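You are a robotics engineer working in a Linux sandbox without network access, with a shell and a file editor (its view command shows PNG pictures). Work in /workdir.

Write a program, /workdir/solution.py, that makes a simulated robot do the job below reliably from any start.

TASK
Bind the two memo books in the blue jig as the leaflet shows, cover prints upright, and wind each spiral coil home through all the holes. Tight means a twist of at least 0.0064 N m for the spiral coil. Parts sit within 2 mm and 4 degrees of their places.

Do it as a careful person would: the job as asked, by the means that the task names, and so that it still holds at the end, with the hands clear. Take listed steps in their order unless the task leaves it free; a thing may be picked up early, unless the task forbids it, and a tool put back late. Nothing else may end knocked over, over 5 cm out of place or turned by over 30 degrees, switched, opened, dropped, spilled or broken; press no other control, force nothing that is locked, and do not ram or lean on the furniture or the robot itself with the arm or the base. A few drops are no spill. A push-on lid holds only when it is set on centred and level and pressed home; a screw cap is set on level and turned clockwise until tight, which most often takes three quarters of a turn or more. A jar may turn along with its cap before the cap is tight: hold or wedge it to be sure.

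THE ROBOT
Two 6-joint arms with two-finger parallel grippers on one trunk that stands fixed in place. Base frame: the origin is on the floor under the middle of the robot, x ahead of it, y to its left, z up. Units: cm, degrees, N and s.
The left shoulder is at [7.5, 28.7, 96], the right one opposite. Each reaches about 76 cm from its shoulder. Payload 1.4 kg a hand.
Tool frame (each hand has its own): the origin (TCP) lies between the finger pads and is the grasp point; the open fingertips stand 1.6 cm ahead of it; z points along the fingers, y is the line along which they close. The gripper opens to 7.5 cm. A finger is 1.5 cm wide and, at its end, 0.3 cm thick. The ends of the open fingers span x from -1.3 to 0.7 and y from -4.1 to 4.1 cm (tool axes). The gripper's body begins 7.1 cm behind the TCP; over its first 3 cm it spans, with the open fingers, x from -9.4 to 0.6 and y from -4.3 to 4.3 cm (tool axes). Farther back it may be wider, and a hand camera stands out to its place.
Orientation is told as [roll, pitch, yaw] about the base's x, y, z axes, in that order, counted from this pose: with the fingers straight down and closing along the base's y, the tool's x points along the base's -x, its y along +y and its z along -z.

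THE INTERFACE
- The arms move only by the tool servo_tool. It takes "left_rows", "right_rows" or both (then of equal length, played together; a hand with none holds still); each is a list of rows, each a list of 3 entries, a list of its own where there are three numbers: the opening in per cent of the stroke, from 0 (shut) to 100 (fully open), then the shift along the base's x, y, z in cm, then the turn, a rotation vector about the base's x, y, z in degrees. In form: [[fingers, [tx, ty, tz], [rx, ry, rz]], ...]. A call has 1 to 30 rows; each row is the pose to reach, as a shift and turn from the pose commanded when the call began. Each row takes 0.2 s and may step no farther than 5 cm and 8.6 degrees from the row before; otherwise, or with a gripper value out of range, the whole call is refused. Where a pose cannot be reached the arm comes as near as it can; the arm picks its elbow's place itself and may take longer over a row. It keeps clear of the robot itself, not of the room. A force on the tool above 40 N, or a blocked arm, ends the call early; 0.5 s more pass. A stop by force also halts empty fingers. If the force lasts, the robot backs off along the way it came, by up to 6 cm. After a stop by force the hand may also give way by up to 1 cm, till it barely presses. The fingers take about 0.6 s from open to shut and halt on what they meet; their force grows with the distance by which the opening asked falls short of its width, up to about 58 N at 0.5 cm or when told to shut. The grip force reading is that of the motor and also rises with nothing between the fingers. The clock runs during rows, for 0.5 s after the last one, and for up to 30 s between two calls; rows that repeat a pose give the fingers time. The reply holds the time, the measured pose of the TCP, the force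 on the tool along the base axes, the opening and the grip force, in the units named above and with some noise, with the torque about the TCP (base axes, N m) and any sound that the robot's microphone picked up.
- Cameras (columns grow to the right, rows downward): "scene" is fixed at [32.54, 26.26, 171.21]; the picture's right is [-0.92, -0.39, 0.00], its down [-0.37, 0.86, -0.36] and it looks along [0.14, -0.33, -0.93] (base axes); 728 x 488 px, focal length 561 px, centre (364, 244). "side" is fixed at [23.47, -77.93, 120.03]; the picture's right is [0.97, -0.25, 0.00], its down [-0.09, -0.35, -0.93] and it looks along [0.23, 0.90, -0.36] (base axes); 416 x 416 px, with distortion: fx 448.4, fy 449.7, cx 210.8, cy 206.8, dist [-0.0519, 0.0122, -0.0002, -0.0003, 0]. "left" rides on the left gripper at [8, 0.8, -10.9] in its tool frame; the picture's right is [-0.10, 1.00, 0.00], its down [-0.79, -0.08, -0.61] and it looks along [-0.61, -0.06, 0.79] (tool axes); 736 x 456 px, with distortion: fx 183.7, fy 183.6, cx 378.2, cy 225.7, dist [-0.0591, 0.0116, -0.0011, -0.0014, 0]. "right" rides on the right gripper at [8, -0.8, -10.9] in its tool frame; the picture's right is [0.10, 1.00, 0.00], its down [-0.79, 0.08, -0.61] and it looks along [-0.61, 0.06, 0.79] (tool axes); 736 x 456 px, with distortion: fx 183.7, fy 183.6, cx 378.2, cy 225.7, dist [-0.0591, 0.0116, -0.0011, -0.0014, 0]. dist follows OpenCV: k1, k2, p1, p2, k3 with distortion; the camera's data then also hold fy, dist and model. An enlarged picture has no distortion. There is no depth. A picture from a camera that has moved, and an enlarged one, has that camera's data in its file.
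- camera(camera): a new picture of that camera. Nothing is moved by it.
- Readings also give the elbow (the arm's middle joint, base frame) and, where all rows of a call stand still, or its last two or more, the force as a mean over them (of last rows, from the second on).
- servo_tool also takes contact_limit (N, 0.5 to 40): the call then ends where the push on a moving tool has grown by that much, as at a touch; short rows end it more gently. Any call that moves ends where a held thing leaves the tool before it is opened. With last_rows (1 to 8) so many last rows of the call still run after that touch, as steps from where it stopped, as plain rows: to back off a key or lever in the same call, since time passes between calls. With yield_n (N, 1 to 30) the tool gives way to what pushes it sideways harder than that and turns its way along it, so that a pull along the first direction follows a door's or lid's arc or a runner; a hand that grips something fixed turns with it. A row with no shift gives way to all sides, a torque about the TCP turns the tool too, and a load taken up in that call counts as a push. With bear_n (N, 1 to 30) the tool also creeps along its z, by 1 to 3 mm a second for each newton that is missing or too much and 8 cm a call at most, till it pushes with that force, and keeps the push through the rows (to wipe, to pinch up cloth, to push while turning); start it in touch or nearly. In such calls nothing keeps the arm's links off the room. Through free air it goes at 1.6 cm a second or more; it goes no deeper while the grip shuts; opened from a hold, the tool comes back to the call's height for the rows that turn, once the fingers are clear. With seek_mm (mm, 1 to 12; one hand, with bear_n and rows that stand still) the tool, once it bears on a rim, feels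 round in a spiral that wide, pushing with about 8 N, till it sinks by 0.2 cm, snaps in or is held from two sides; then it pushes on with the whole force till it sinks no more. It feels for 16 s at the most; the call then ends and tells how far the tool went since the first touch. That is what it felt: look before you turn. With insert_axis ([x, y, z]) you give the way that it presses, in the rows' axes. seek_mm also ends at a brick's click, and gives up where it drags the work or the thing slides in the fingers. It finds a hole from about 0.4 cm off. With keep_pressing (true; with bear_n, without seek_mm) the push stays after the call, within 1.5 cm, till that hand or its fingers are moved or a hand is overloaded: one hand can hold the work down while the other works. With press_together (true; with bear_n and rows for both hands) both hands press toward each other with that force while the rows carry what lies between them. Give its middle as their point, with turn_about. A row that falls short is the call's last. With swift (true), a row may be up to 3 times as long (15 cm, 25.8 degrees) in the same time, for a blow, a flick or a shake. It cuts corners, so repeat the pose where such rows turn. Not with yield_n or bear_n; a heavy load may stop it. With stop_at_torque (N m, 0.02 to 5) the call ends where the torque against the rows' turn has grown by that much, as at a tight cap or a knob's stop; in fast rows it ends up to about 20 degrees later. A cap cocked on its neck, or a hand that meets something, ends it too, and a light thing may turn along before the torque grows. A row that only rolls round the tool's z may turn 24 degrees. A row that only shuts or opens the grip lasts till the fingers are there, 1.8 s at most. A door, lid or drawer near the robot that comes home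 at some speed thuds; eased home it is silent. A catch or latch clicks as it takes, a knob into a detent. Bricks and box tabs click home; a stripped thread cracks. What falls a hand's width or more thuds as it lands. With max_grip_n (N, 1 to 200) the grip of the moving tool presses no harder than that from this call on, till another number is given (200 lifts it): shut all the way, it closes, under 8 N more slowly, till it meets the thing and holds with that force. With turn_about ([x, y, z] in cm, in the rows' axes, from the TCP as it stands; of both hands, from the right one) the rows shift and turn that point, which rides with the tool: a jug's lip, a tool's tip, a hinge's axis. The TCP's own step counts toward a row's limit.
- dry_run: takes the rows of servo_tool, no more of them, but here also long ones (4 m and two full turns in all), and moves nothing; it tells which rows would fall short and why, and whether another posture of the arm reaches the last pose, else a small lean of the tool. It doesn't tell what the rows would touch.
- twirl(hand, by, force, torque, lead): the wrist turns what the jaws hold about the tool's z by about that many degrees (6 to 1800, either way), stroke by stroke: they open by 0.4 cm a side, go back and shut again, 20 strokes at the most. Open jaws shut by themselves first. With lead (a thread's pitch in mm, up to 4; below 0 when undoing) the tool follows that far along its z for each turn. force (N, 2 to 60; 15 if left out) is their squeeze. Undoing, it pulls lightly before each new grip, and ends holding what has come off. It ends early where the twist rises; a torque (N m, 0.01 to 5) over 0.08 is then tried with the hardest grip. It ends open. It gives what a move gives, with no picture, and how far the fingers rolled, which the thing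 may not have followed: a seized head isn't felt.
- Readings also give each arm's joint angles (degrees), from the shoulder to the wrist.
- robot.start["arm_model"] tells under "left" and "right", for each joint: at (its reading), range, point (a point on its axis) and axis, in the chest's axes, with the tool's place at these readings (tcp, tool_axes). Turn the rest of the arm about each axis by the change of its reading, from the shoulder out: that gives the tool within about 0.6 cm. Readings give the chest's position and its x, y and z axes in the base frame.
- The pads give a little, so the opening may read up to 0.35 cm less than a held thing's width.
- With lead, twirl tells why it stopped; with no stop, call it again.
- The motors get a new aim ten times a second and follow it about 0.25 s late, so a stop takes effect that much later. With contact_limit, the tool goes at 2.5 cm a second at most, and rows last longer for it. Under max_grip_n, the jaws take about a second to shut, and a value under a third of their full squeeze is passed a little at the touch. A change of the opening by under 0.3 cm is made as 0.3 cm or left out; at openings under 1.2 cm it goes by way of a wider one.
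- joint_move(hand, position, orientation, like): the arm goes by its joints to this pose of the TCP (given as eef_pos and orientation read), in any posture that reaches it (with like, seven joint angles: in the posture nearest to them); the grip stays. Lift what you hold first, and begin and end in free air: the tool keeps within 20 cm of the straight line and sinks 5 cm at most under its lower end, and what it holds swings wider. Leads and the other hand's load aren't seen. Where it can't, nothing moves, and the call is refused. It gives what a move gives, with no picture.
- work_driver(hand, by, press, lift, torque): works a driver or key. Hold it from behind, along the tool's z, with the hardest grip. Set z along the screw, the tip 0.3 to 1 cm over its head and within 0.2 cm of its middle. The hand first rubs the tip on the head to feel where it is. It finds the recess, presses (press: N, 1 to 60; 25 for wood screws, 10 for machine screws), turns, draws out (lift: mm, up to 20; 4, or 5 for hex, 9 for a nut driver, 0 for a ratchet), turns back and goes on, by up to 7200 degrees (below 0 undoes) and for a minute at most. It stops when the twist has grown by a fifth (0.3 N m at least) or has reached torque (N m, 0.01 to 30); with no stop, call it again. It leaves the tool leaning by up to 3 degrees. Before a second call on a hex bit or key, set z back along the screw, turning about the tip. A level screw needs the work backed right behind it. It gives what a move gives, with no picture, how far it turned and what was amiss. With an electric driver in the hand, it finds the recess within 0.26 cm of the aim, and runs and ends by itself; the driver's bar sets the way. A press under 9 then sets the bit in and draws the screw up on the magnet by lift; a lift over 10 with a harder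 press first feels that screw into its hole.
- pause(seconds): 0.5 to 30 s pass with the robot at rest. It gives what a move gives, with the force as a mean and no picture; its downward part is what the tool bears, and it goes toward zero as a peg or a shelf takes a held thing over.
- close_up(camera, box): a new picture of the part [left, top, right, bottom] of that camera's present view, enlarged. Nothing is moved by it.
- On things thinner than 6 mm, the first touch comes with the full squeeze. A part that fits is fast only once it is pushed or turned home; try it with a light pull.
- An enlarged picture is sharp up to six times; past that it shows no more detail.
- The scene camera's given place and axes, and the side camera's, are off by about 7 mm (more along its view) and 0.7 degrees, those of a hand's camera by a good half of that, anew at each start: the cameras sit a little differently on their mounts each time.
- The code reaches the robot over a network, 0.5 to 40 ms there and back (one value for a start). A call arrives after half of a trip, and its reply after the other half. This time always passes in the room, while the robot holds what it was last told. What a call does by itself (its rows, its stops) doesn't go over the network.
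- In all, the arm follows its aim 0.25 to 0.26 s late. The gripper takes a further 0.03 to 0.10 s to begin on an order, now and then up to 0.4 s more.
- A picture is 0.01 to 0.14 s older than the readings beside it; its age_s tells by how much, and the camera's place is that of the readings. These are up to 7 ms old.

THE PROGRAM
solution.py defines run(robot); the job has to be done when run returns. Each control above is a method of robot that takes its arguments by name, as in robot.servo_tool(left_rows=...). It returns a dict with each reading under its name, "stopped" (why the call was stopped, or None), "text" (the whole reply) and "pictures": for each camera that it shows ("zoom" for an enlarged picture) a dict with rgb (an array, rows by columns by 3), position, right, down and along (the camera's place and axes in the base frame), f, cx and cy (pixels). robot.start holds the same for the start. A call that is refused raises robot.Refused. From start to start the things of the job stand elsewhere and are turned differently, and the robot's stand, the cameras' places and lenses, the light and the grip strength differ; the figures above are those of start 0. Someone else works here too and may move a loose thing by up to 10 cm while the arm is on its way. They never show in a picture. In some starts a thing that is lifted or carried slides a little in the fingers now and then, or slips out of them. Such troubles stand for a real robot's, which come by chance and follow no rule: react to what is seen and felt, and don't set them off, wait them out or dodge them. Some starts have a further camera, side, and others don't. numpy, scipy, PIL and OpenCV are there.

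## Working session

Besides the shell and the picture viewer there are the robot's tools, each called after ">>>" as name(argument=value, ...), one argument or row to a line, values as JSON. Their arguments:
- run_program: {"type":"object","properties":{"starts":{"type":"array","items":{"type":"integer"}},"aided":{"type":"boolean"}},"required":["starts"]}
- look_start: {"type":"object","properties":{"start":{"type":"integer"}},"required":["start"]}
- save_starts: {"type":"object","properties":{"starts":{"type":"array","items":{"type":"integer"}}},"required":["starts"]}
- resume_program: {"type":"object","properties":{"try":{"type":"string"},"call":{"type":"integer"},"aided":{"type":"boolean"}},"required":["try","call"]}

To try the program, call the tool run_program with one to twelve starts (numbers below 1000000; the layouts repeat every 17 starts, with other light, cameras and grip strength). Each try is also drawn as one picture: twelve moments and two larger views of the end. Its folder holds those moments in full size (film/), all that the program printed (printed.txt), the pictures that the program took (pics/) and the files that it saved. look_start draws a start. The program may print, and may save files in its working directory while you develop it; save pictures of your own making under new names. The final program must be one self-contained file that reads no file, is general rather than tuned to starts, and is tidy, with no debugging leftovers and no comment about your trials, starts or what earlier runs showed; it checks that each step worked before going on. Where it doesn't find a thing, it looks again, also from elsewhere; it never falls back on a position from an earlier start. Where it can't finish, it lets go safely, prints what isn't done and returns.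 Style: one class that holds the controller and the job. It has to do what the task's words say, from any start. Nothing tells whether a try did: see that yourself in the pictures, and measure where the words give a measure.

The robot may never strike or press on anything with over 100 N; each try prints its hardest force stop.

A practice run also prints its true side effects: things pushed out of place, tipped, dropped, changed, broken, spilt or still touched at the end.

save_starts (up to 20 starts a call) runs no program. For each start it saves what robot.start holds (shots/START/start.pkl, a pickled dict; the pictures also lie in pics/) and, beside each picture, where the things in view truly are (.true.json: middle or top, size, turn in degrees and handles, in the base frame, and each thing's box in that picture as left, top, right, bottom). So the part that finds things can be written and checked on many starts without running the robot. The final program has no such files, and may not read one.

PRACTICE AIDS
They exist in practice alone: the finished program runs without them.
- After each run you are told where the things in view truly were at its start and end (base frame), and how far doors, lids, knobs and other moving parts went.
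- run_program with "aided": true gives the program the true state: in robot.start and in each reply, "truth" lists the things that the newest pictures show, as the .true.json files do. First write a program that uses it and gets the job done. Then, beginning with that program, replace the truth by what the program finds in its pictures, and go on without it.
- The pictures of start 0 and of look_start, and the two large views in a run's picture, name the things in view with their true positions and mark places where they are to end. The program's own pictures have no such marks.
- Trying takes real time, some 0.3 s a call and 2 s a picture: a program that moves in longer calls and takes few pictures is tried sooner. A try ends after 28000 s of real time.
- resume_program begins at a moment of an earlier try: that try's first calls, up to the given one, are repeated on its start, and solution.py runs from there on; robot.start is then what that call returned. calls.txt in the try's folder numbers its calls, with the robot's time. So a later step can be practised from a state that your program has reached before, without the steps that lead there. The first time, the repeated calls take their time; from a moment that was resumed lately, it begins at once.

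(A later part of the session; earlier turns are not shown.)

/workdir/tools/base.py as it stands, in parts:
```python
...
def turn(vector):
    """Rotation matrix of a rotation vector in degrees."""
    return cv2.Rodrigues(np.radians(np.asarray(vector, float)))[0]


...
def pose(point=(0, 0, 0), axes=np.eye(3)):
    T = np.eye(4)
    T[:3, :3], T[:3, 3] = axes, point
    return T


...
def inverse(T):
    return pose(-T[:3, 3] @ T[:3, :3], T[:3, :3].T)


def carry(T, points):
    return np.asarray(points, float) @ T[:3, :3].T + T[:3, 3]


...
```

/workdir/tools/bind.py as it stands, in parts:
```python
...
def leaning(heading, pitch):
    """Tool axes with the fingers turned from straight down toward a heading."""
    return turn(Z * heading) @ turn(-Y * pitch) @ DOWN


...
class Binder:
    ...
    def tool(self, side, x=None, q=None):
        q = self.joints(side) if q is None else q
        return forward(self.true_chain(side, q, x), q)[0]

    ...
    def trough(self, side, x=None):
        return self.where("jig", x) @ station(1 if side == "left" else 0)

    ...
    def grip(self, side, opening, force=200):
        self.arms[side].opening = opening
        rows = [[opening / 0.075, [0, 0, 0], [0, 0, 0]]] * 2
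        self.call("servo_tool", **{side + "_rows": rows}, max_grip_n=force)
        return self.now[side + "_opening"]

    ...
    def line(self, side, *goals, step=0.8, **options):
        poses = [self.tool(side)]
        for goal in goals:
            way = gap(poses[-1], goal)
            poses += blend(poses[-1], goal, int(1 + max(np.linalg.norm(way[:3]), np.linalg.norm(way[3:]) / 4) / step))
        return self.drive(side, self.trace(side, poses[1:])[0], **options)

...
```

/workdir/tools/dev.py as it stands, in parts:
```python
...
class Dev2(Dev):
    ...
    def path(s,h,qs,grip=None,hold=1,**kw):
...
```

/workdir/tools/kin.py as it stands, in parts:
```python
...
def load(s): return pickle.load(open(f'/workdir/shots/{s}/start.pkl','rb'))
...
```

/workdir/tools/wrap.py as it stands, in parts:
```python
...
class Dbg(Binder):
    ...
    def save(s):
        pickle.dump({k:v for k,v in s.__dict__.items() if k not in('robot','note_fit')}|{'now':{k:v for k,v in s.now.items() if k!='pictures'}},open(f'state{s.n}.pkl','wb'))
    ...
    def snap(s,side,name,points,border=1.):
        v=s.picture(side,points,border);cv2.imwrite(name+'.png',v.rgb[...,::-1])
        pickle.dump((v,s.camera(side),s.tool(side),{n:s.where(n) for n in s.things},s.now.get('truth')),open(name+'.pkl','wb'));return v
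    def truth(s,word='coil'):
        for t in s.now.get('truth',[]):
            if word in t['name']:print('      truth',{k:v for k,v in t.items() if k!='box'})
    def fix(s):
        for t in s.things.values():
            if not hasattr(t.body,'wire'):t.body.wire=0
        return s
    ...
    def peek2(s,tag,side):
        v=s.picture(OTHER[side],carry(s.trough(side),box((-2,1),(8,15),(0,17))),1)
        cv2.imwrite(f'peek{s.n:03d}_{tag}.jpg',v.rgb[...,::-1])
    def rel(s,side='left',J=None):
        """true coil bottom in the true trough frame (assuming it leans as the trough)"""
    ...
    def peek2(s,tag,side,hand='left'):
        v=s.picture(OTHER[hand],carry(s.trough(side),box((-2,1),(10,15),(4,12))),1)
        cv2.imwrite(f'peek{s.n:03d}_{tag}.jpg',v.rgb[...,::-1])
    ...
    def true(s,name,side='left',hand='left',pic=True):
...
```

>>> resume_program(
  try="019_start10",
  call=339,
  aided=true,
)

```text
start 10: the program ran to its end; ended at 452 s after 27 calls; force stops 0; side effects: none; picture: runs/034_start10/film.png
truly, at the start (base frame, cm): back board middle [42.5, 27.4, 78.4], turned -106.0 degrees; squared block middle [39.1, 28.4, 78.4], turned -106.0 degrees; ruled block middle [35.6, 29.4, 78.4], turned -106.0 degrees; front cover middle [32.1, 30.3, 78.4], turned -106.0 degrees; back board middle [43.2, -5.5, 78.4], turned -87.0 degrees; squared block middle [39.6, -5.6, 78.4], turned -87.0 degrees; ruled block middle [36.0, -5.8, 78.4], turned -87.0 degrees; front cover middle [32.4, -6.0, 78.4], turned -87.0 degrees; spiral coil middle [37.7, 15.0, 80.1], turned -62.0 degrees; spiral coil middle [41.5, 8.0, 80.1], turned -62.0 degrees; sheet rack middle [37.3, 28.9, 75.3], turned -106.0 degrees; peg board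 middle [39.6, 11.5, 76.1], turned -62.0 degrees; type galley middle [41.5, -65.5, 74.4], turned -90.0 degrees; sheet rack middle [37.8, -5.7, 75.3], turned -87.0 degrees; leaflet middle [70.1, 8.8, 87.3], turned -90.0 degrees
truly, at the end (base frame, cm): back board middle [52.4, 17.0, 79.3], turned -90.0 degrees; squared block middle [52.1, 17.0, 79.4], turned -90.0 degrees; ruled block middle [51.7, 17.0, 79.5], turned -90.0 degrees; front cover middle [51.4, 17.0, 79.6], turned -90.0 degrees; back board middle [52.4, 1.6, 79.3], turned -90.0 degrees; squared block middle [52.1, 1.7, 79.4], turned -90.0 degrees; ruled block middle [51.7, 1.6, 79.5], turned -90.0 degrees; front cover middle [51.4, 1.6, 79.6], turned -90.0 degrees; spiral coil middle [53.9, 23.3, 86.4], turned -139.0 degrees; spiral coil middle [41.6, 7.8, 80.1], turned -63.0 degrees; sheet rack middle [37.2, 28.9, 75.3], turned -105.0 degrees; peg board middle [39.8, 11.4, 76.1], turned -63.0 degrees; leaflet middle [70.1, 8.8, 87.3], turned -90.0 degrees; sheet rack middle [38.1, -5.7, 75.3], turned -88.0 degrees
start    337 coil [-0.6  12.75  7.1 ] yaw -93.0 tilt 16 | b [-0.17  0.    0.04] 16 | f [-1.21  0.    0.07] 16 
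        belief  F [-5.7, -0.5, 0.0] w 3.16
   travel left room 1.9 need 1.75 0 4 q [ 11.45  18.34 119.15  -1.83  98.69   9.81]
   resid [ 0.03  0.35 -0.17 -0.03 -0.34 -0.11] [-1.  1.  1. -1. -1. -1.]
   fit91 l jig [0.33 0.28 0.1  0.47 0.17 0.33] sd [0.02 0.02 0.03 0.12 0.57 0.1 ] share 0.50 surprise 5 
   fit92 l jig [ 0.1   0.09 -0.01  0.11  0.31  0.07] sd [0.01 0.01 0.02 0.09 0.37 0.07] share 0.56 surprise 3 
ready    345 coil [-0.6  12.75  7.1 ] yaw -93.0 tilt 16 | b [-0.17  0.    0.04] 16 | f [-1.21  0.    0.07] 16 
        belief  F [-1.1, -0.4, -1.8] w 3.94
== ready left call 345 t=430.4
   pos [-0.01 -0.31  0.04 -0.04 -0.26 -0.02]
in       347 coil [-0.6  12.65  7.1 ] yaw -94.0 tilt 16 | b [-0.17  0.    0.04] 16 | f [-1.21  0.    0.07] 16 
        belief  F [-5.0, 2.3, 0.1] w 3.94
   pos [ 0.1  -0.18 -0.12 -0.25  0.23  0.24]
rubbed   349 coil [-0.52 12.65  6.81] yaw 146.0 tilt 16 | b [-0.17  0.    0.04] 16 | f [-1.21  0.    0.07] 16 
        belief  F [-5.3, 0.1, 1.1] w 3.94
back     351 coil [-0.52 12.65  6.81] yaw 146.0 tilt 16 | b [-0.17  0.    0.04] 16 | f [-1.21  0.    0.07] 16 
        belief  F [-4.7, 0.7, 0.1] w 3.94
   pos [-0.15 -0.32  0.04 -0.07 -0.07 -0.24]
in       353 coil [-0.64 12.65  6.89] yaw 146.0 tilt 16 | b [-0.17  0.    0.04] 16 | f [-1.21  0.    0.07] 16 
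        belief  F [-5.0, 1.1, -0.7] w 3.94
   pos [-0.18 -0.2  -0.07 -0.17 -0.28 -0.03]
rubbed   355 coil [-0.54 12.65  6.5 ] yaw -2.0 tilt 16 | b [-0.17  0.    0.04] 16 | f [-1.21  0.    0.07] 16 
        belief  F [-5.8, 1.2, 1.0] w 3.94
back     357 coil [-0.54 12.65  6.5 ] yaw -2.0 tilt 16 | b [-0.17  0.    0.04] 16 | f [-1.21  0.    0.07] 16 
        belief  F [-3.7, 2.4, 0.1] w 3.94
   pos [-0.13 -0.27  0.06  0.08 -0.08 -0.17]
in       359 coil [-0.54 12.65  6.5 ] yaw -2.0 tilt 16 | b [-0.17  0.    0.04] 16 | f [-1.21  0.    0.07] 16 
        belief  F [-4.5, 2.2, 0.7] w 3.94
   pos [-0.19 -0.21 -0.03 -0.12 -0.19  0.04]
rubbed   361 coil [-0.56 12.65  6.18] yaw -139.0 tilt 16 | b [-0.17  0.    0.04] 16 | f [-1.21  0.    0.07] 16 
        belief  F [-4.9, 0.3, 1.4] w 3.94
back     363 coil [-0.56 12.65  6.18] yaw -139.0 tilt 16 | b [-0.17  0.    0.04] 16 | f [-1.21  0.    0.07] 16 
        belief  F [-4.1, 2.4, -0.2] w 3.94
== end left call 363 t=452.2
```

```bash
cd /workdir; cat > solution.py <<'E'
import sys; sys.path.insert(0,'/workdir/tools')
from wrap import *
def run(robot):
    d=Dbg(robot,'/workdir/runs/034_start10/state363.pkl').fix();s='left';d.J=(52,9.5,74)
    al=60
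    def P(sx,yf,low):return d.trough(s)@pose((-.7-sx,12.8+.88+yf-2,low+1.22),leaning(0,al))
    for k in range(22):
        d.line(s,P(1.1,-.3,8.95),P(-1.6,-.3,8.25),step=.3);F=d.now['left_ft_force']
        d.line(s,P(-1.6,.6,8.3),P(1.4,.6,9.1),P(1.1,.5,9),step=.6);d.peek2('k',s);print(k,d.n,d.rel(),F);d.save()
    print(d.now['text']);d.truth()
E
```

```text
(no output)
```

>>> resume_program(
  try="034_start10",
  call=366,
  aided=true,
)

```text
start 10: the program ran to its end; ended at 591 s after 66 calls; force stops 0; side effects: none; picture: runs/035_start10/film.png
truly, at the start (base frame, cm): back board middle [42.5, 27.4, 78.4], turned -106.0 degrees; squared block middle [39.1, 28.4, 78.4], turned -106.0 degrees; ruled block middle [35.6, 29.4, 78.4], turned -106.0 degrees; front cover middle [32.1, 30.3, 78.4], turned -106.0 degrees; back board middle [43.2, -5.5, 78.4], turned -87.0 degrees; squared block middle [39.6, -5.6, 78.4], turned -87.0 degrees; ruled block middle [36.0, -5.8, 78.4], turned -87.0 degrees; front cover middle [32.4, -6.0, 78.4], turned -87.0 degrees; spiral coil middle [37.7, 15.0, 80.1], turned -62.0 degrees; spiral coil middle [41.5, 8.0, 80.1], turned -62.0 degrees; sheet rack middle [37.3, 28.9, 75.3], turned -106.0 degrees; peg board middle [39.6, 11.5, 76.1], turned -62.0 degrees; type galley middle [41.5, -65.5, 74.4], turned -90.0 degrees; sheet rack middle [37.8, -5.7, 75.3], turned -87.0 degrees; leaflet middle [70.1, 8.8, 87.3], turned -90.0 degrees
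truly, at the end (base frame, cm): back board middle [52.3, 17.0, 79.3], turned -90.0 degrees; squared block middle [52.1, 17.0, 79.4], turned -90.0 degrees; ruled block middle [51.7, 17.0, 79.5], turned -90.0 degrees; front cover middle [51.4, 17.0, 79.6], turned -90.0 degrees; back board middle [52.4, 1.6, 79.3], turned -90.0 degrees; squared block middle [52.1, 1.7, 79.4], turned -90.0 degrees; ruled block middle [51.7, 1.6, 79.5], turned -90.0 degrees; front cover middle [51.4, 1.6, 79.6], turned -90.0 degrees; spiral coil middle [52.3, 23.3, 81.0], turned 0.0 degrees; spiral coil middle [41.6, 7.8, 80.1], turned -63.0 degrees; sheet rack middle [37.2, 28.9, 75.3], turned -105.0 degrees; peg board middle [39.8, 11.4, 76.1], turned -63.0 degrees; leaflet middle [70.1, 8.8, 87.3], turned -90.0 degrees; sheet rack middle [38.1, -5.7, 75.3], turned -88.0 degrees
9, 1.1]
4 378 coil [-0.63 12.65  4.51] yaw -127.0 tilt 16 | b [-0.27  0.    0.01] 16 | f [-1.21  0.    0.07] 16 [-6.0, 0.5, 0.9]
5 381 coil [-0.65 12.75  4.19] yaw 87.0 tilt 16 | b [-0.27  0.    0.01] 16 | f [-1.21  0.    0.07] 16 [-6.4, 1.0, 0.7]
6 384 coil [-0.64 12.65  3.78] yaw -73.0 tilt 16 | b [-0.27  0.    0.01] 16 | f [-1.21  0.    0.07] 16 [-5.6, 0.4, 0.8]
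7 387 coil [-0.66 12.65  3.46] yaw 147.0 tilt 16 | b [-0.27  0.    0.01] 16 | f [-1.21  0.    0.07] 16 [-5.6, 0.7, 0.4]
8 390 coil [-0.65 12.65  3.05] yaw -12.0 tilt 16 | b [-0.27  0.    0.01] 16 | f [-1.21  0.    0.07] 16 [-4.8, 1.0, 0.9]
9 393 coil [-0.67 12.75  2.74] yaw -161.0 tilt 16 | b [-0.27  0.    0.01] 16 | f [-1.21  0.    0.07] 16 [-5.9, 1.2, 1.6]
10 396 coil [-0.66 12.75  2.32] yaw 40.0 tilt 16 | b [-0.27  0.    0.01] 16 | f [-1.21  0.    0.07] 16 [-5.4, 0.4, 1.0]
11 399 coil [-0.68 12.65  2.01] yaw -100.0 tilt 16 | b [-0.27  0.    0.01] 16 | f [-1.21  0.    0.07] 16 [-6.6, 0.6, 0.7]
12 402 coil [-0.7  12.65  1.69] yaw 109.0 tilt 16 | b [-0.27  0.    0.01] 16 | f [-1.21  0.    0.07] 16 [-6.0, 1.0, 0.9]
13 405 coil [-0.69 12.65  1.28] yaw -50.0 tilt 16 | b [-0.27  0.    0.01] 16 | f [-1.21  0.    0.07] 16 [-5.0, 0.2, 1.5]
14 408 coil [-0.69 12.65  0.87] yaw 141.0 tilt 16 | b [-0.27  0.    0.01] 16 | f [-1.21  0.    0.07] 16 [-4.4, 0.2, 0.8]
15 411 coil [-0.71 12.65  0.55] yaw 11.0 tilt 16 | b [-0.27  0.    0.01] 16 | f [-1.21  0.    0.07] 16 [-5.8, 1.1, 1.5]
16 414 coil [-0.71 12.65  0.55] yaw 5.0 tilt 16 | b [-0.27  0.    0.01] 16 | f [-1.21  0.    0.07] 16 [-6.0, 1.1, 0.5]
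17 417 coil [-0.71 12.65  0.55] yaw 3.0 tilt 16 | b [-0.27  0.    0.01] 16 | f [-1.21  0.    0.07] 16 [-5.4, 0.5, 1.0]
18 420 coil [-0.71 12.65  0.55] yaw 3.0 tilt 16 | b [-0.27  0.    0.01] 16 | f [-1.21  0.    0.07] 16 [-5.5, 0.9, 1.7]
19 423 coil [-0.71 12.65  0.55] yaw 2.0 tilt 16 | b [-0.27  0.    0.01] 16 | f [-1.21  0.    0.07] 16 [-5.9, 1.1, 1.7]
20 426 coil [-0.71 12.65  0.55] yaw 0.0 tilt 16 | b [-0.27  0.    0.01] 16 | f [-1.21  0.    0.07] 16 [-5.2, 0.9, 0.9]
21 429 coil [-0.71 12.65  0.55] yaw 0.0 tilt 16 | b [-0.27  0.    0.01] 16 | f [-1.21  0.    0.07] 16 [-5.1, 0.9, 0.8]
7.50 times; it has an f, cx and cy of its own
      truth {'name': 'spiral coil', 'centre': [52.3, 23.3, 81.0], 'size': [1.8, 1.8, 9.8], 'yaw': 0.0, 'tilt': 16, 'foot_top_z': [76.1, 85.9]}
      truth {'name': 'spiral coil', 'centre': [41.6, 7.8, 80.1], 'size': [1.8, 1.8, 9.8], 'yaw': -63.0, 'tilt': 0, 'foot_top_z': [75.2, 85.0]}
```

View /workdir/runs/035_start10/film.png

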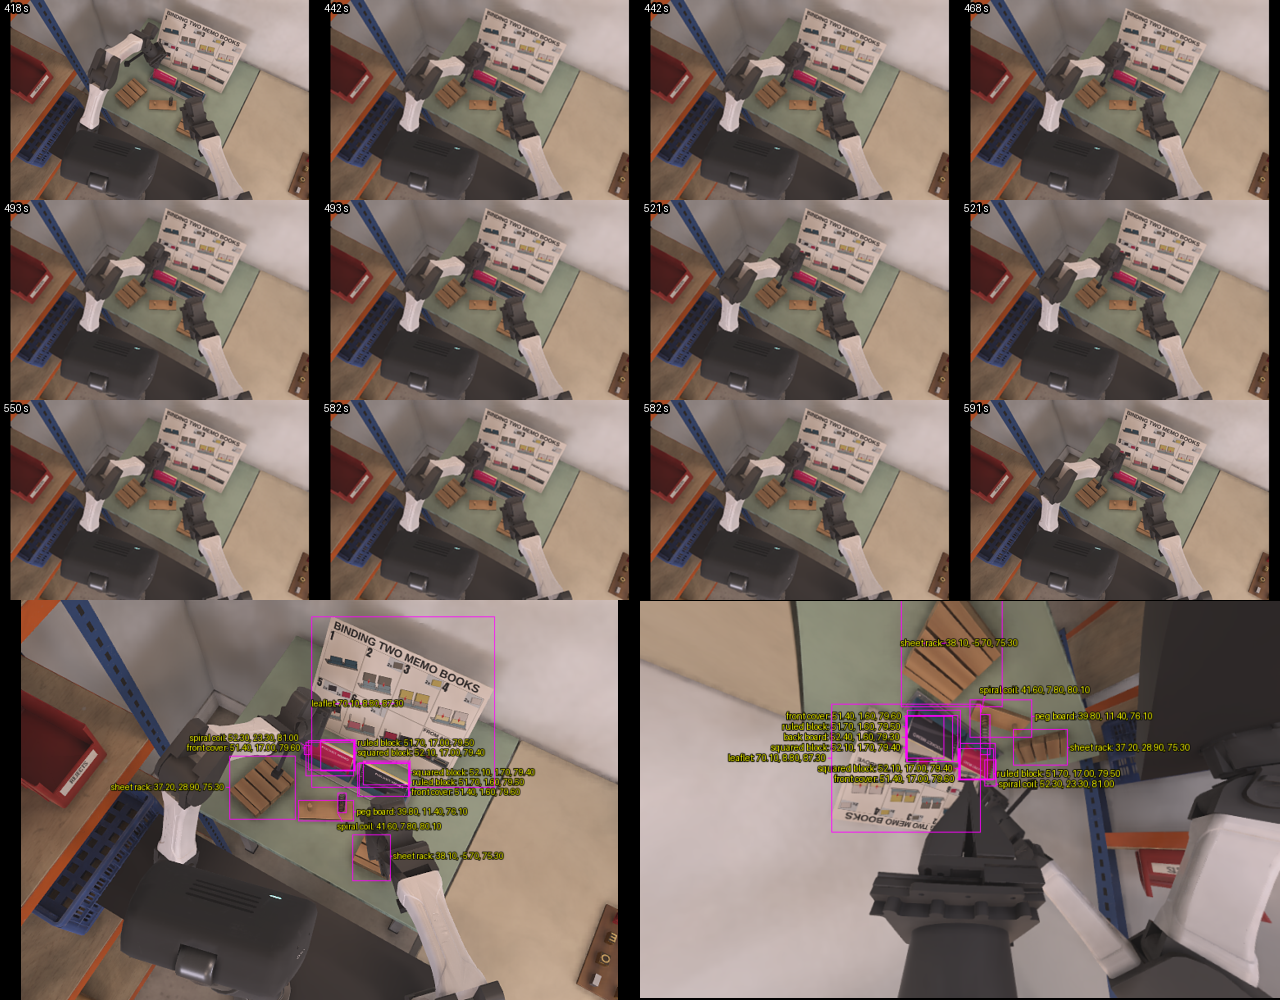

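```bash
cd /workdir; ls runs/035_start10 | head -80 | tr '\n' ' '; ls runs/035_start10/film; head -12 runs/035_start10/printed.txt
```

```text
calls.txt film film.png peek366_k.jpg peek369_k.jpg peek372_k.jpg peek375_k.jpg peek378_k.jpg peek381_k.jpg peek384_k.jpg peek387_k.jpg peek390_k.jpg peek393_k.jpg peek396_k.jpg peek399_k.jpg peek402_k.jpg peek405_k.jpg peek408_k.jpg peek411_k.jpg peek414_k.jpg peek417_k.jpg peek420_k.jpg peek423_k.jpg peek426_k.jpg peek429_k.jpg pics printed.txt solution.py state366.pkl state369.pkl state372.pkl state375.pkl state378.pkl state381.pkl state384.pkl state387.pkl state390.pkl state393.pkl state396.pkl state399.pkl state402.pkl state405.pkl state408.pkl state411.pkl state414.pkl state417.pkl state420.pkl state423.pkl state426.pkl state429.pkl 00_418s.png
01_442s.png
02_442s.png
03_468s.png
04_493s.png
05_493s.png
06_521s.png
07_521s.png
08_550s.png
09_582s.png
10_582s.png
11_591s.png
0 366 coil [-0.55 12.65  5.77] yaw 72.0 tilt 16 | b [-0.27  0.    0.01] 16 | f [-1.21  0.    0.07] 16 [-6.1, 1.5, 0.8]
1 369 coil [-0.57 12.65  5.46] yaw -70.0 tilt 16 | b [-0.27  0.    0.01] 16 | f [-1.21  0.    0.07] 16 [-5.4, 0.4, 1.1]
2 372 coil [-0.59 12.65  5.14] yaw 127.0 tilt 16 | b [-0.27  0.    0.01] 16 | f [-1.21  0.    0.07] 16 [-5.6, 0.3, 1.6]
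3 375 coil [-0.61 12.75  4.82] yaw 27.0 tilt 16 | b [-0.27  0.    0.01] 16 | f [-1.21  0.    0.07] 16 [-5.3, 1.9, 1.1]
4 378 coil [-0.63 12.65  4.51] yaw -127.0 tilt 16 | b [-0.27  0.    0.01] 16 | f [-1.21  0.    0.07] 16 [-6.0, 0.5, 0.9]
5 381 coil [-0.65 12.75  4.19] yaw 87.0 tilt 16 | b [-0.27  0.    0.01] 16 | f [-1.21  0.    0.07] 16 [-6.4, 1.0, 0.7]
6 384 coil [-0.64 12.65  3.78] yaw -73.0 tilt 16 | b [-0.27  0.    0.01] 16 | f [-1.21  0.    0.07] 16 [-5.6, 0.4, 0.8]
7 387 coil [-0.66 12.65  3.46] yaw 147.0 tilt 16 | b [-0.27  0.    0.01] 16 | f [-1.21  0.    0.07] 16 [-5.6, 0.7, 0.4]
8 390 coil [-0.65 12.65  3.05] yaw -12.0 tilt 16 | b [-0.27  0.    0.01] 16 | f [-1.21  0.    0.07] 16 [-4.8, 1.0, 0.9]
9 393 coil [-0.67 12.75  2.74] yaw -161.0 tilt 16 | b [-0.27  0.    0.01] 16 | f [-1.21  0.    0.07] 16 [-5.9, 1.2, 1.6]
10 396 coil [-0.66 12.75  2.32] yaw 40.0 tilt 16 | b [-0.27  0.    0.01] 16 | f [-1.21  0.    0.07] 16 [-5.4, 0.4, 1.0]
11 399 coil [-0.68 12.65  2.01] yaw -100.0 tilt 16 | b [-0.27  0.    0.01] 16 | f [-1.21  0.    0.07] 16 [-6.6, 0.6, 0.7]
```

```bash
cd /workdir; cat > solution.py <<'E'
import sys; sys.path.insert(0,'/workdir/tools')
from wrap import *
def run(robot):
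    d=Dbg(robot,'/workdir/runs/035_start10/state429.pkl').fix();s='left';d.J=(52,9.5,74)
    al=60
    def P(sx,yf,low):return d.trough(s)@pose((-.7-sx,12.8+.88+yf-2,low+1.22),leaning(0,al))
    d.snap(s,'home1',carry(d.trough(s),box((-2,1),(10,15),(-1,11))))
    print(d.rel())
    d.line(s,P(-.3,.5,8.6),P(-.3,1.12,8.5),step=.4)
    for F in (2,8,25):
        w=d.grip(s,0,F);T=d.tool(s);A=d.trough(s)@pose((-.7,12.8,0))
        d.line(s,*[A@pose(-.002*Z*a,turn(-Z*a))@inverse(A)@T for a in(10,20,30)],step=.5)
        d.peek2('k',s);print(F,w,d.rel())
        d.grip(s,3.2);d.peek2('k',s);print('   open',d.rel())
        d.line(s,T)
    d.truth()
    d.line(s,d.tool(s)@pose(-4*Z));d.snap(s,'home2',carry(d.trough(s),box((-2,1),(10,15),(-1,11))))
E
```

```text
(no output)
```

>>> resume_program(
  try="035_start10",
  call=432,
  aided=true,
)

```text
start 10: the program ran to its end; ended at 628 s after 22 calls; force stops 0; side effects: none; picture: runs/036_start10/film.png
truly, at the start (base frame, cm): back board middle [42.5, 27.4, 78.4], turned -106.0 degrees; squared block middle [39.1, 28.4, 78.4], turned -106.0 degrees; ruled block middle [35.6, 29.4, 78.4], turned -106.0 degrees; front cover middle [32.1, 30.3, 78.4], turned -106.0 degrees; back board middle [43.2, -5.5, 78.4], turned -87.0 degrees; squared block middle [39.6, -5.6, 78.4], turned -87.0 degrees; ruled block middle [36.0, -5.8, 78.4], turned -87.0 degrees; front cover middle [32.4, -6.0, 78.4], turned -87.0 degrees; spiral coil middle [37.7, 15.0, 80.1], turned -62.0 degrees; spiral coil middle [41.5, 8.0, 80.1], turned -62.0 degrees; sheet rack middle [37.3, 28.9, 75.3], turned -106.0 degrees; peg board middle [39.6, 11.5, 76.1], turned -62.0 degrees; type galley middle [41.5, -65.5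, 74.4], turned -90.0 degrees; sheet rack middle [37.8, -5.7, 75.3], turned -87.0 degrees; leaflet middle [70.1, 8.8, 87.3], turned -90.0 degrees
truly, at the end (base frame, cm): back board middle [52.4, 17.0, 79.3], turned -90.0 degrees; squared block middle [52.1, 17.0, 79.4], turned -90.0 degrees; ruled block middle [51.7, 17.0, 79.5], turned -90.0 degrees; front cover middle [51.4, 17.0, 79.6], turned -90.0 degrees; back board middle [52.4, 1.6, 79.3], turned -90.0 degrees; squared block middle [52.1, 1.7, 79.4], turned -90.0 degrees; ruled block middle [51.7, 1.6, 79.5], turned -90.0 degrees; front cover middle [51.4, 1.6, 79.6], turned -90.0 degrees; spiral coil middle [52.3, 23.4, 81.0], turned -15.0 degrees; spiral coil middle [41.6, 7.8, 80.1], turned -63.0 degrees; sheet rack middle [37.2, 28.9, 75.3], turned -105.0 degrees; peg board middle [39.8, 11.4, 76.1], turned -63.0 degrees; leaflet middle [70.1, 8.8, 87.3], turned -90.0 degrees; sheet rack middle [38.1, -5.7, 75.3], turned -88.0 degrees
coil [-0.71 12.65  0.55] yaw 0.0 tilt 16 | b [-0.27  0.    0.01] 16 | f [-1.21  0.    0.07] 16
2 1.73 coil [-0.71 12.65  0.55] yaw -15.0 tilt 14 | b [-0.29  0.    0.11] 15 | f [-1.21  0.    0.07] 14
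   open coil [-0.71 12.65  0.55] yaw -15.0 tilt 15 | b [-0.29  0.    0.11] 15 | f [-1.21  0.    0.07] 15
8 1.7 coil [-0.85 12.75  0.72] yaw -15.0 tilt 13 | b [-0.29  0.    0.11] 14 | f [-1.36  0.    0.24] 13
   open coil [-0.71 12.75  0.55] yaw -15.0 tilt 15 | b [-0.17  0.    0.04] 15 | f [-1.21  0.    0.07] 15
25 1.6 coil [-0.76 12.75  0.75] yaw -16.0 tilt 14 | b [-0.29  0.    0.11] 15 | f [-1.26  0.    0.26] 14
   open coil [-0.71 12.75  0.55] yaw -15.0 tilt 15 | b [-0.17  0.    0.04] 15 | f [-1.21  0.    0.07] 15
      truth {'name': 'spiral coil', 'centre': [52.3, 23.4, 81.0], 'size': [1.8, 1.8, 9.8], 'yaw': -15.0, 'tilt': 15, 'foot_top_z': [76.0, 86.0]}
      truth {'name': 'spiral coil', 'centre': [41.6, 7.8, 80.1], 'size': [1.8, 1.8, 9.8], 'yaw': -63.0, 'tilt': 0, 'foot_top_z': [75.2, 85.0]}
```

```bash
cd /workdir; python3 - <<'E'
import cv2,numpy as np
a=[cv2.imread(f'runs/036_start10/home{k}.png') for k in(1,2)]
print([x.shape for x in a])
a=[cv2.resize(((x/255.)**.7*255).astype('u1'),None,fx=620/x.shape[0],fy=620/x.shape[0],interpolation=cv2.INTER_CUBIC) for x in a]
cv2.imwrite('v/a.png',np.hstack(a))
E
```

```text
[(454, 736, 3), (454, 736, 3)]
```

View /workdir/v/a.png

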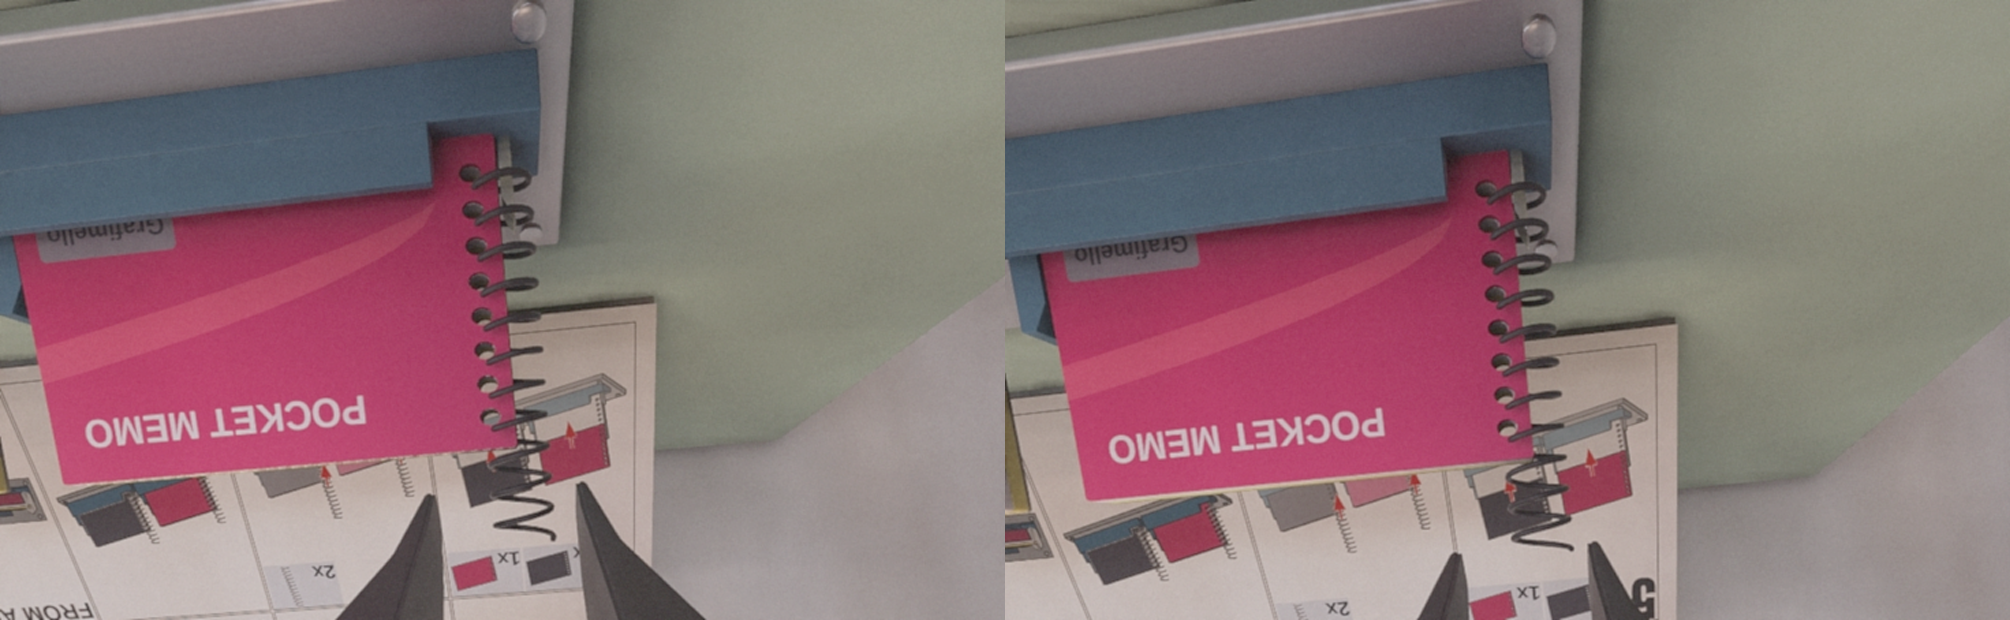

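```bash
cd /workdir; grep -il -e "sound" -e "hear" runs/*/printed.txt | head; sed -n 1,3p runs/036_start10/calls.txt | cut -c1-300; cat tools/t_end.py; python3 - <<'E'
import json,glob,numpy as np
for n in range(17):
    T={}
    for f in glob.glob(f'/workdir/shots/{n}/pics/*.true.json')+glob.glob(f'/workdir/shots/{n}/*.true.json'):
        d=json.load(open(f));d=d if isinstance(d,list) else d.get('things',d)
        for t in d:T[(t['name'],tuple(t['centre']))]=t
    J=[(62,-.5),(52,4.5),(47,9.5),(52,9.5),(62,9.5),(52,-.5),(57,4.5),(47,9.5),(57,9.5),(57,4.5),(52,9.5),(52,4.5),(47,-.5),(52,14.5),(52,4.5),(62,-.5),(52,9.5)][n]
    print(n,J,[(k[0][:4],round(k[1][0]-J[0]),round(k[1][1]-J[1]),int(t['yaw'])) for k,t in sorted(T.items()) if k[0] in('spiral coil','peg board','sheet rack')])
E
```

```text
1 2.4 s servo_tool
2 6.5 s servo_tool
3 6.5 s camera
import pickle,sys
from bind import *
np.set_printoptions(precision=2,suppress=True,linewidth=200)
out=[]
for f,name in(('020_start10/held','left load'),('014_start10/c5',0),('014_start10/c6',0),('014_start10/c4',0)):
    v,cam,tool,W,truth=pickle.load(open(f'../runs/{f}.pkl','rb'))
    C0=inverse(cam)@(W[name] if name else W['peg board']@pose((0,4.3,1.2+.45)))
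    hand=[(solid(hand_parts(1.77 if name else 7.5),99),inverse(cam)@tool,.05)]
    x,G,sh=settle([(v,coil(),lambda x:C0@nudge(x),lambda x:hand)],np.zeros(6),np.diag([.3,.3,.3,1,1,.01])**2,limit=900);C=C0@nudge(x)
    h=np.arange(-2,12,PITCH/40);e=wire_evidence(v,C,h,hand);c=np.cumsum(e-.15)
    print(f,x,sh,'low',h[c[:200].argmin()],'high',h[400+c[400:].argmax()])
    im=v.rgb.copy()
    for p,k in zip(project(v,carry(C,helix(h))),e):cv2.circle(im,tuple(np.round(p).astype(int)),1,(0,255,0) if k>.4 else (255,0,0) if k<-.4 else (0,0,255),-1)
    p=project(v,carry(C,helix(h)));lo=np.maximum(p.min(0)-20,0).astype(int);hi=(p.max(0)+20).astype(int)
    for a in(v.rgb,im):
        a=a[lo[1]:hi[1],lo[0]:hi[0]];out.append(cv2.resize(a,(int(a.shape[1]*700/a.shape[0]),700)))
cv2.imwrite('../v/a.png',np.hstack(out)[...,::-1])
0 (62, -0.5) [('peg ', -15, -3, -77), ('shee', -17, -24, -98), ('shee', -14, 20, -74), ('spir', -16, 1, -77), ('spir', -14, -7, -77)]
1 (52, 4.5) [('peg ', -17, 4, -113), ('shee', -17, -21, -93), ('shee', -14, 21, -96), ('spir', -19, 0, -113), ('spir', -16, 8, -113)]
2 (47, 9.5) [('peg ', -20, 3, -83), ('shee', -17, 23, -87), ('shee', -17, -19, -71), ('spir', -21, 7, -83), ('spir', -20, -1, -83)]
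3 (52, 9.5) [('peg ', -18, -3, -119), ('shee', -14, 15, -103), ('shee', -11, -21, -63), ('spir', -20, -6, -119), ('spir', -16, 1, -119)]
4 (62, 9.5) [('peg ', -18, -2, -98), ('shee', -18, 22, -87), ('shee', -11, -20, -80), ('spir', -18, -6, -98), ('spir', -17, 2, -98)]
5 (52, -0.5) [('peg ', -11, 0, -84), ('shee', -18, 19, -77), ('shee', -18, -17, -82), ('spir', -11, 4, -84), ('spir', -10, -4, -84)]
6 (57, 4.5) [('peg ', -13, -1, -56), ('shee', -14, -21, -100), ('shee', -5, 26, -63), ('spir', -16, 2, -56), ('spir', -11, -4, -56)]
7 (47, 9.5) [('peg ', -12, 2, -100), ('shee', -15, -21, -126), ('shee', -12, 23, -101), ('spir', -13, -2, -100), ('spir', -12, 6, -100)]
8 (57, 9.5) [('peg ', -9, 3, -87), ('shee', -14, -16, -89), ('shee', -4, 27, -86), ('spir', -9, 7, -87), ('spir', -9, -1, -87)]
9 (57, 4.5) [('peg ', -15, 9, -81), ('shee', -19, 25, -88), ('shee', -18, -24, -86), ('spir', -16, 13, -81), ('spir', -15, 5, -81)]
10 (52, 9.5) [('peg ', -12, 2, -62), ('shee', -15, 19, -106), ('shee', -14, -15, -87), ('spir', -14, 6, -62), ('spir', -10, -2, -62)]
11 (52, 4.5) [('peg ', -16, -6, -127), ('shee', -13, -22, -99), ('shee', -10, 24, -74), ('spir', -19, -9, -127), ('spir', -14, -3, -127)]
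12 (47, -0.5) [('peg ', -9, -7, -67), ('shee', -13, 28, -96), ('shee', -13, -25, -100), ('spir', -11, -4, -67), ('spir', -8, -11, -67)]
13 (52, 14.5) [('peg ', -14, 4, -105), ('shee', -13, -15, -88), ('shee', -9, 24, -104), ('spir', -15, 0, -105), ('spir', -13, 7, -105)]
14 (52, 4.5) [('peg ', -9, -1, -99), ('shee', -12, -17, -93), ('shee', -12, 20, -101), ('spir', -9, -5, -99), ('spir', -8, 3, -99)]
15 (62, -0.5) [('peg ', -21, 6, -96), ('shee', -18, -18, -81), ('shee', -12, 22, -65), ('spir', -21, 2, -96), ('spir', -20, 10, -96)]
16 (52, 9.5) [('peg ', -19, 6, -56), ('shee', -17, -23, -112), ('shee', -13, 23, -60), ('spir', -21, 9, -56), ('spir', -17, 3, -56)]
```

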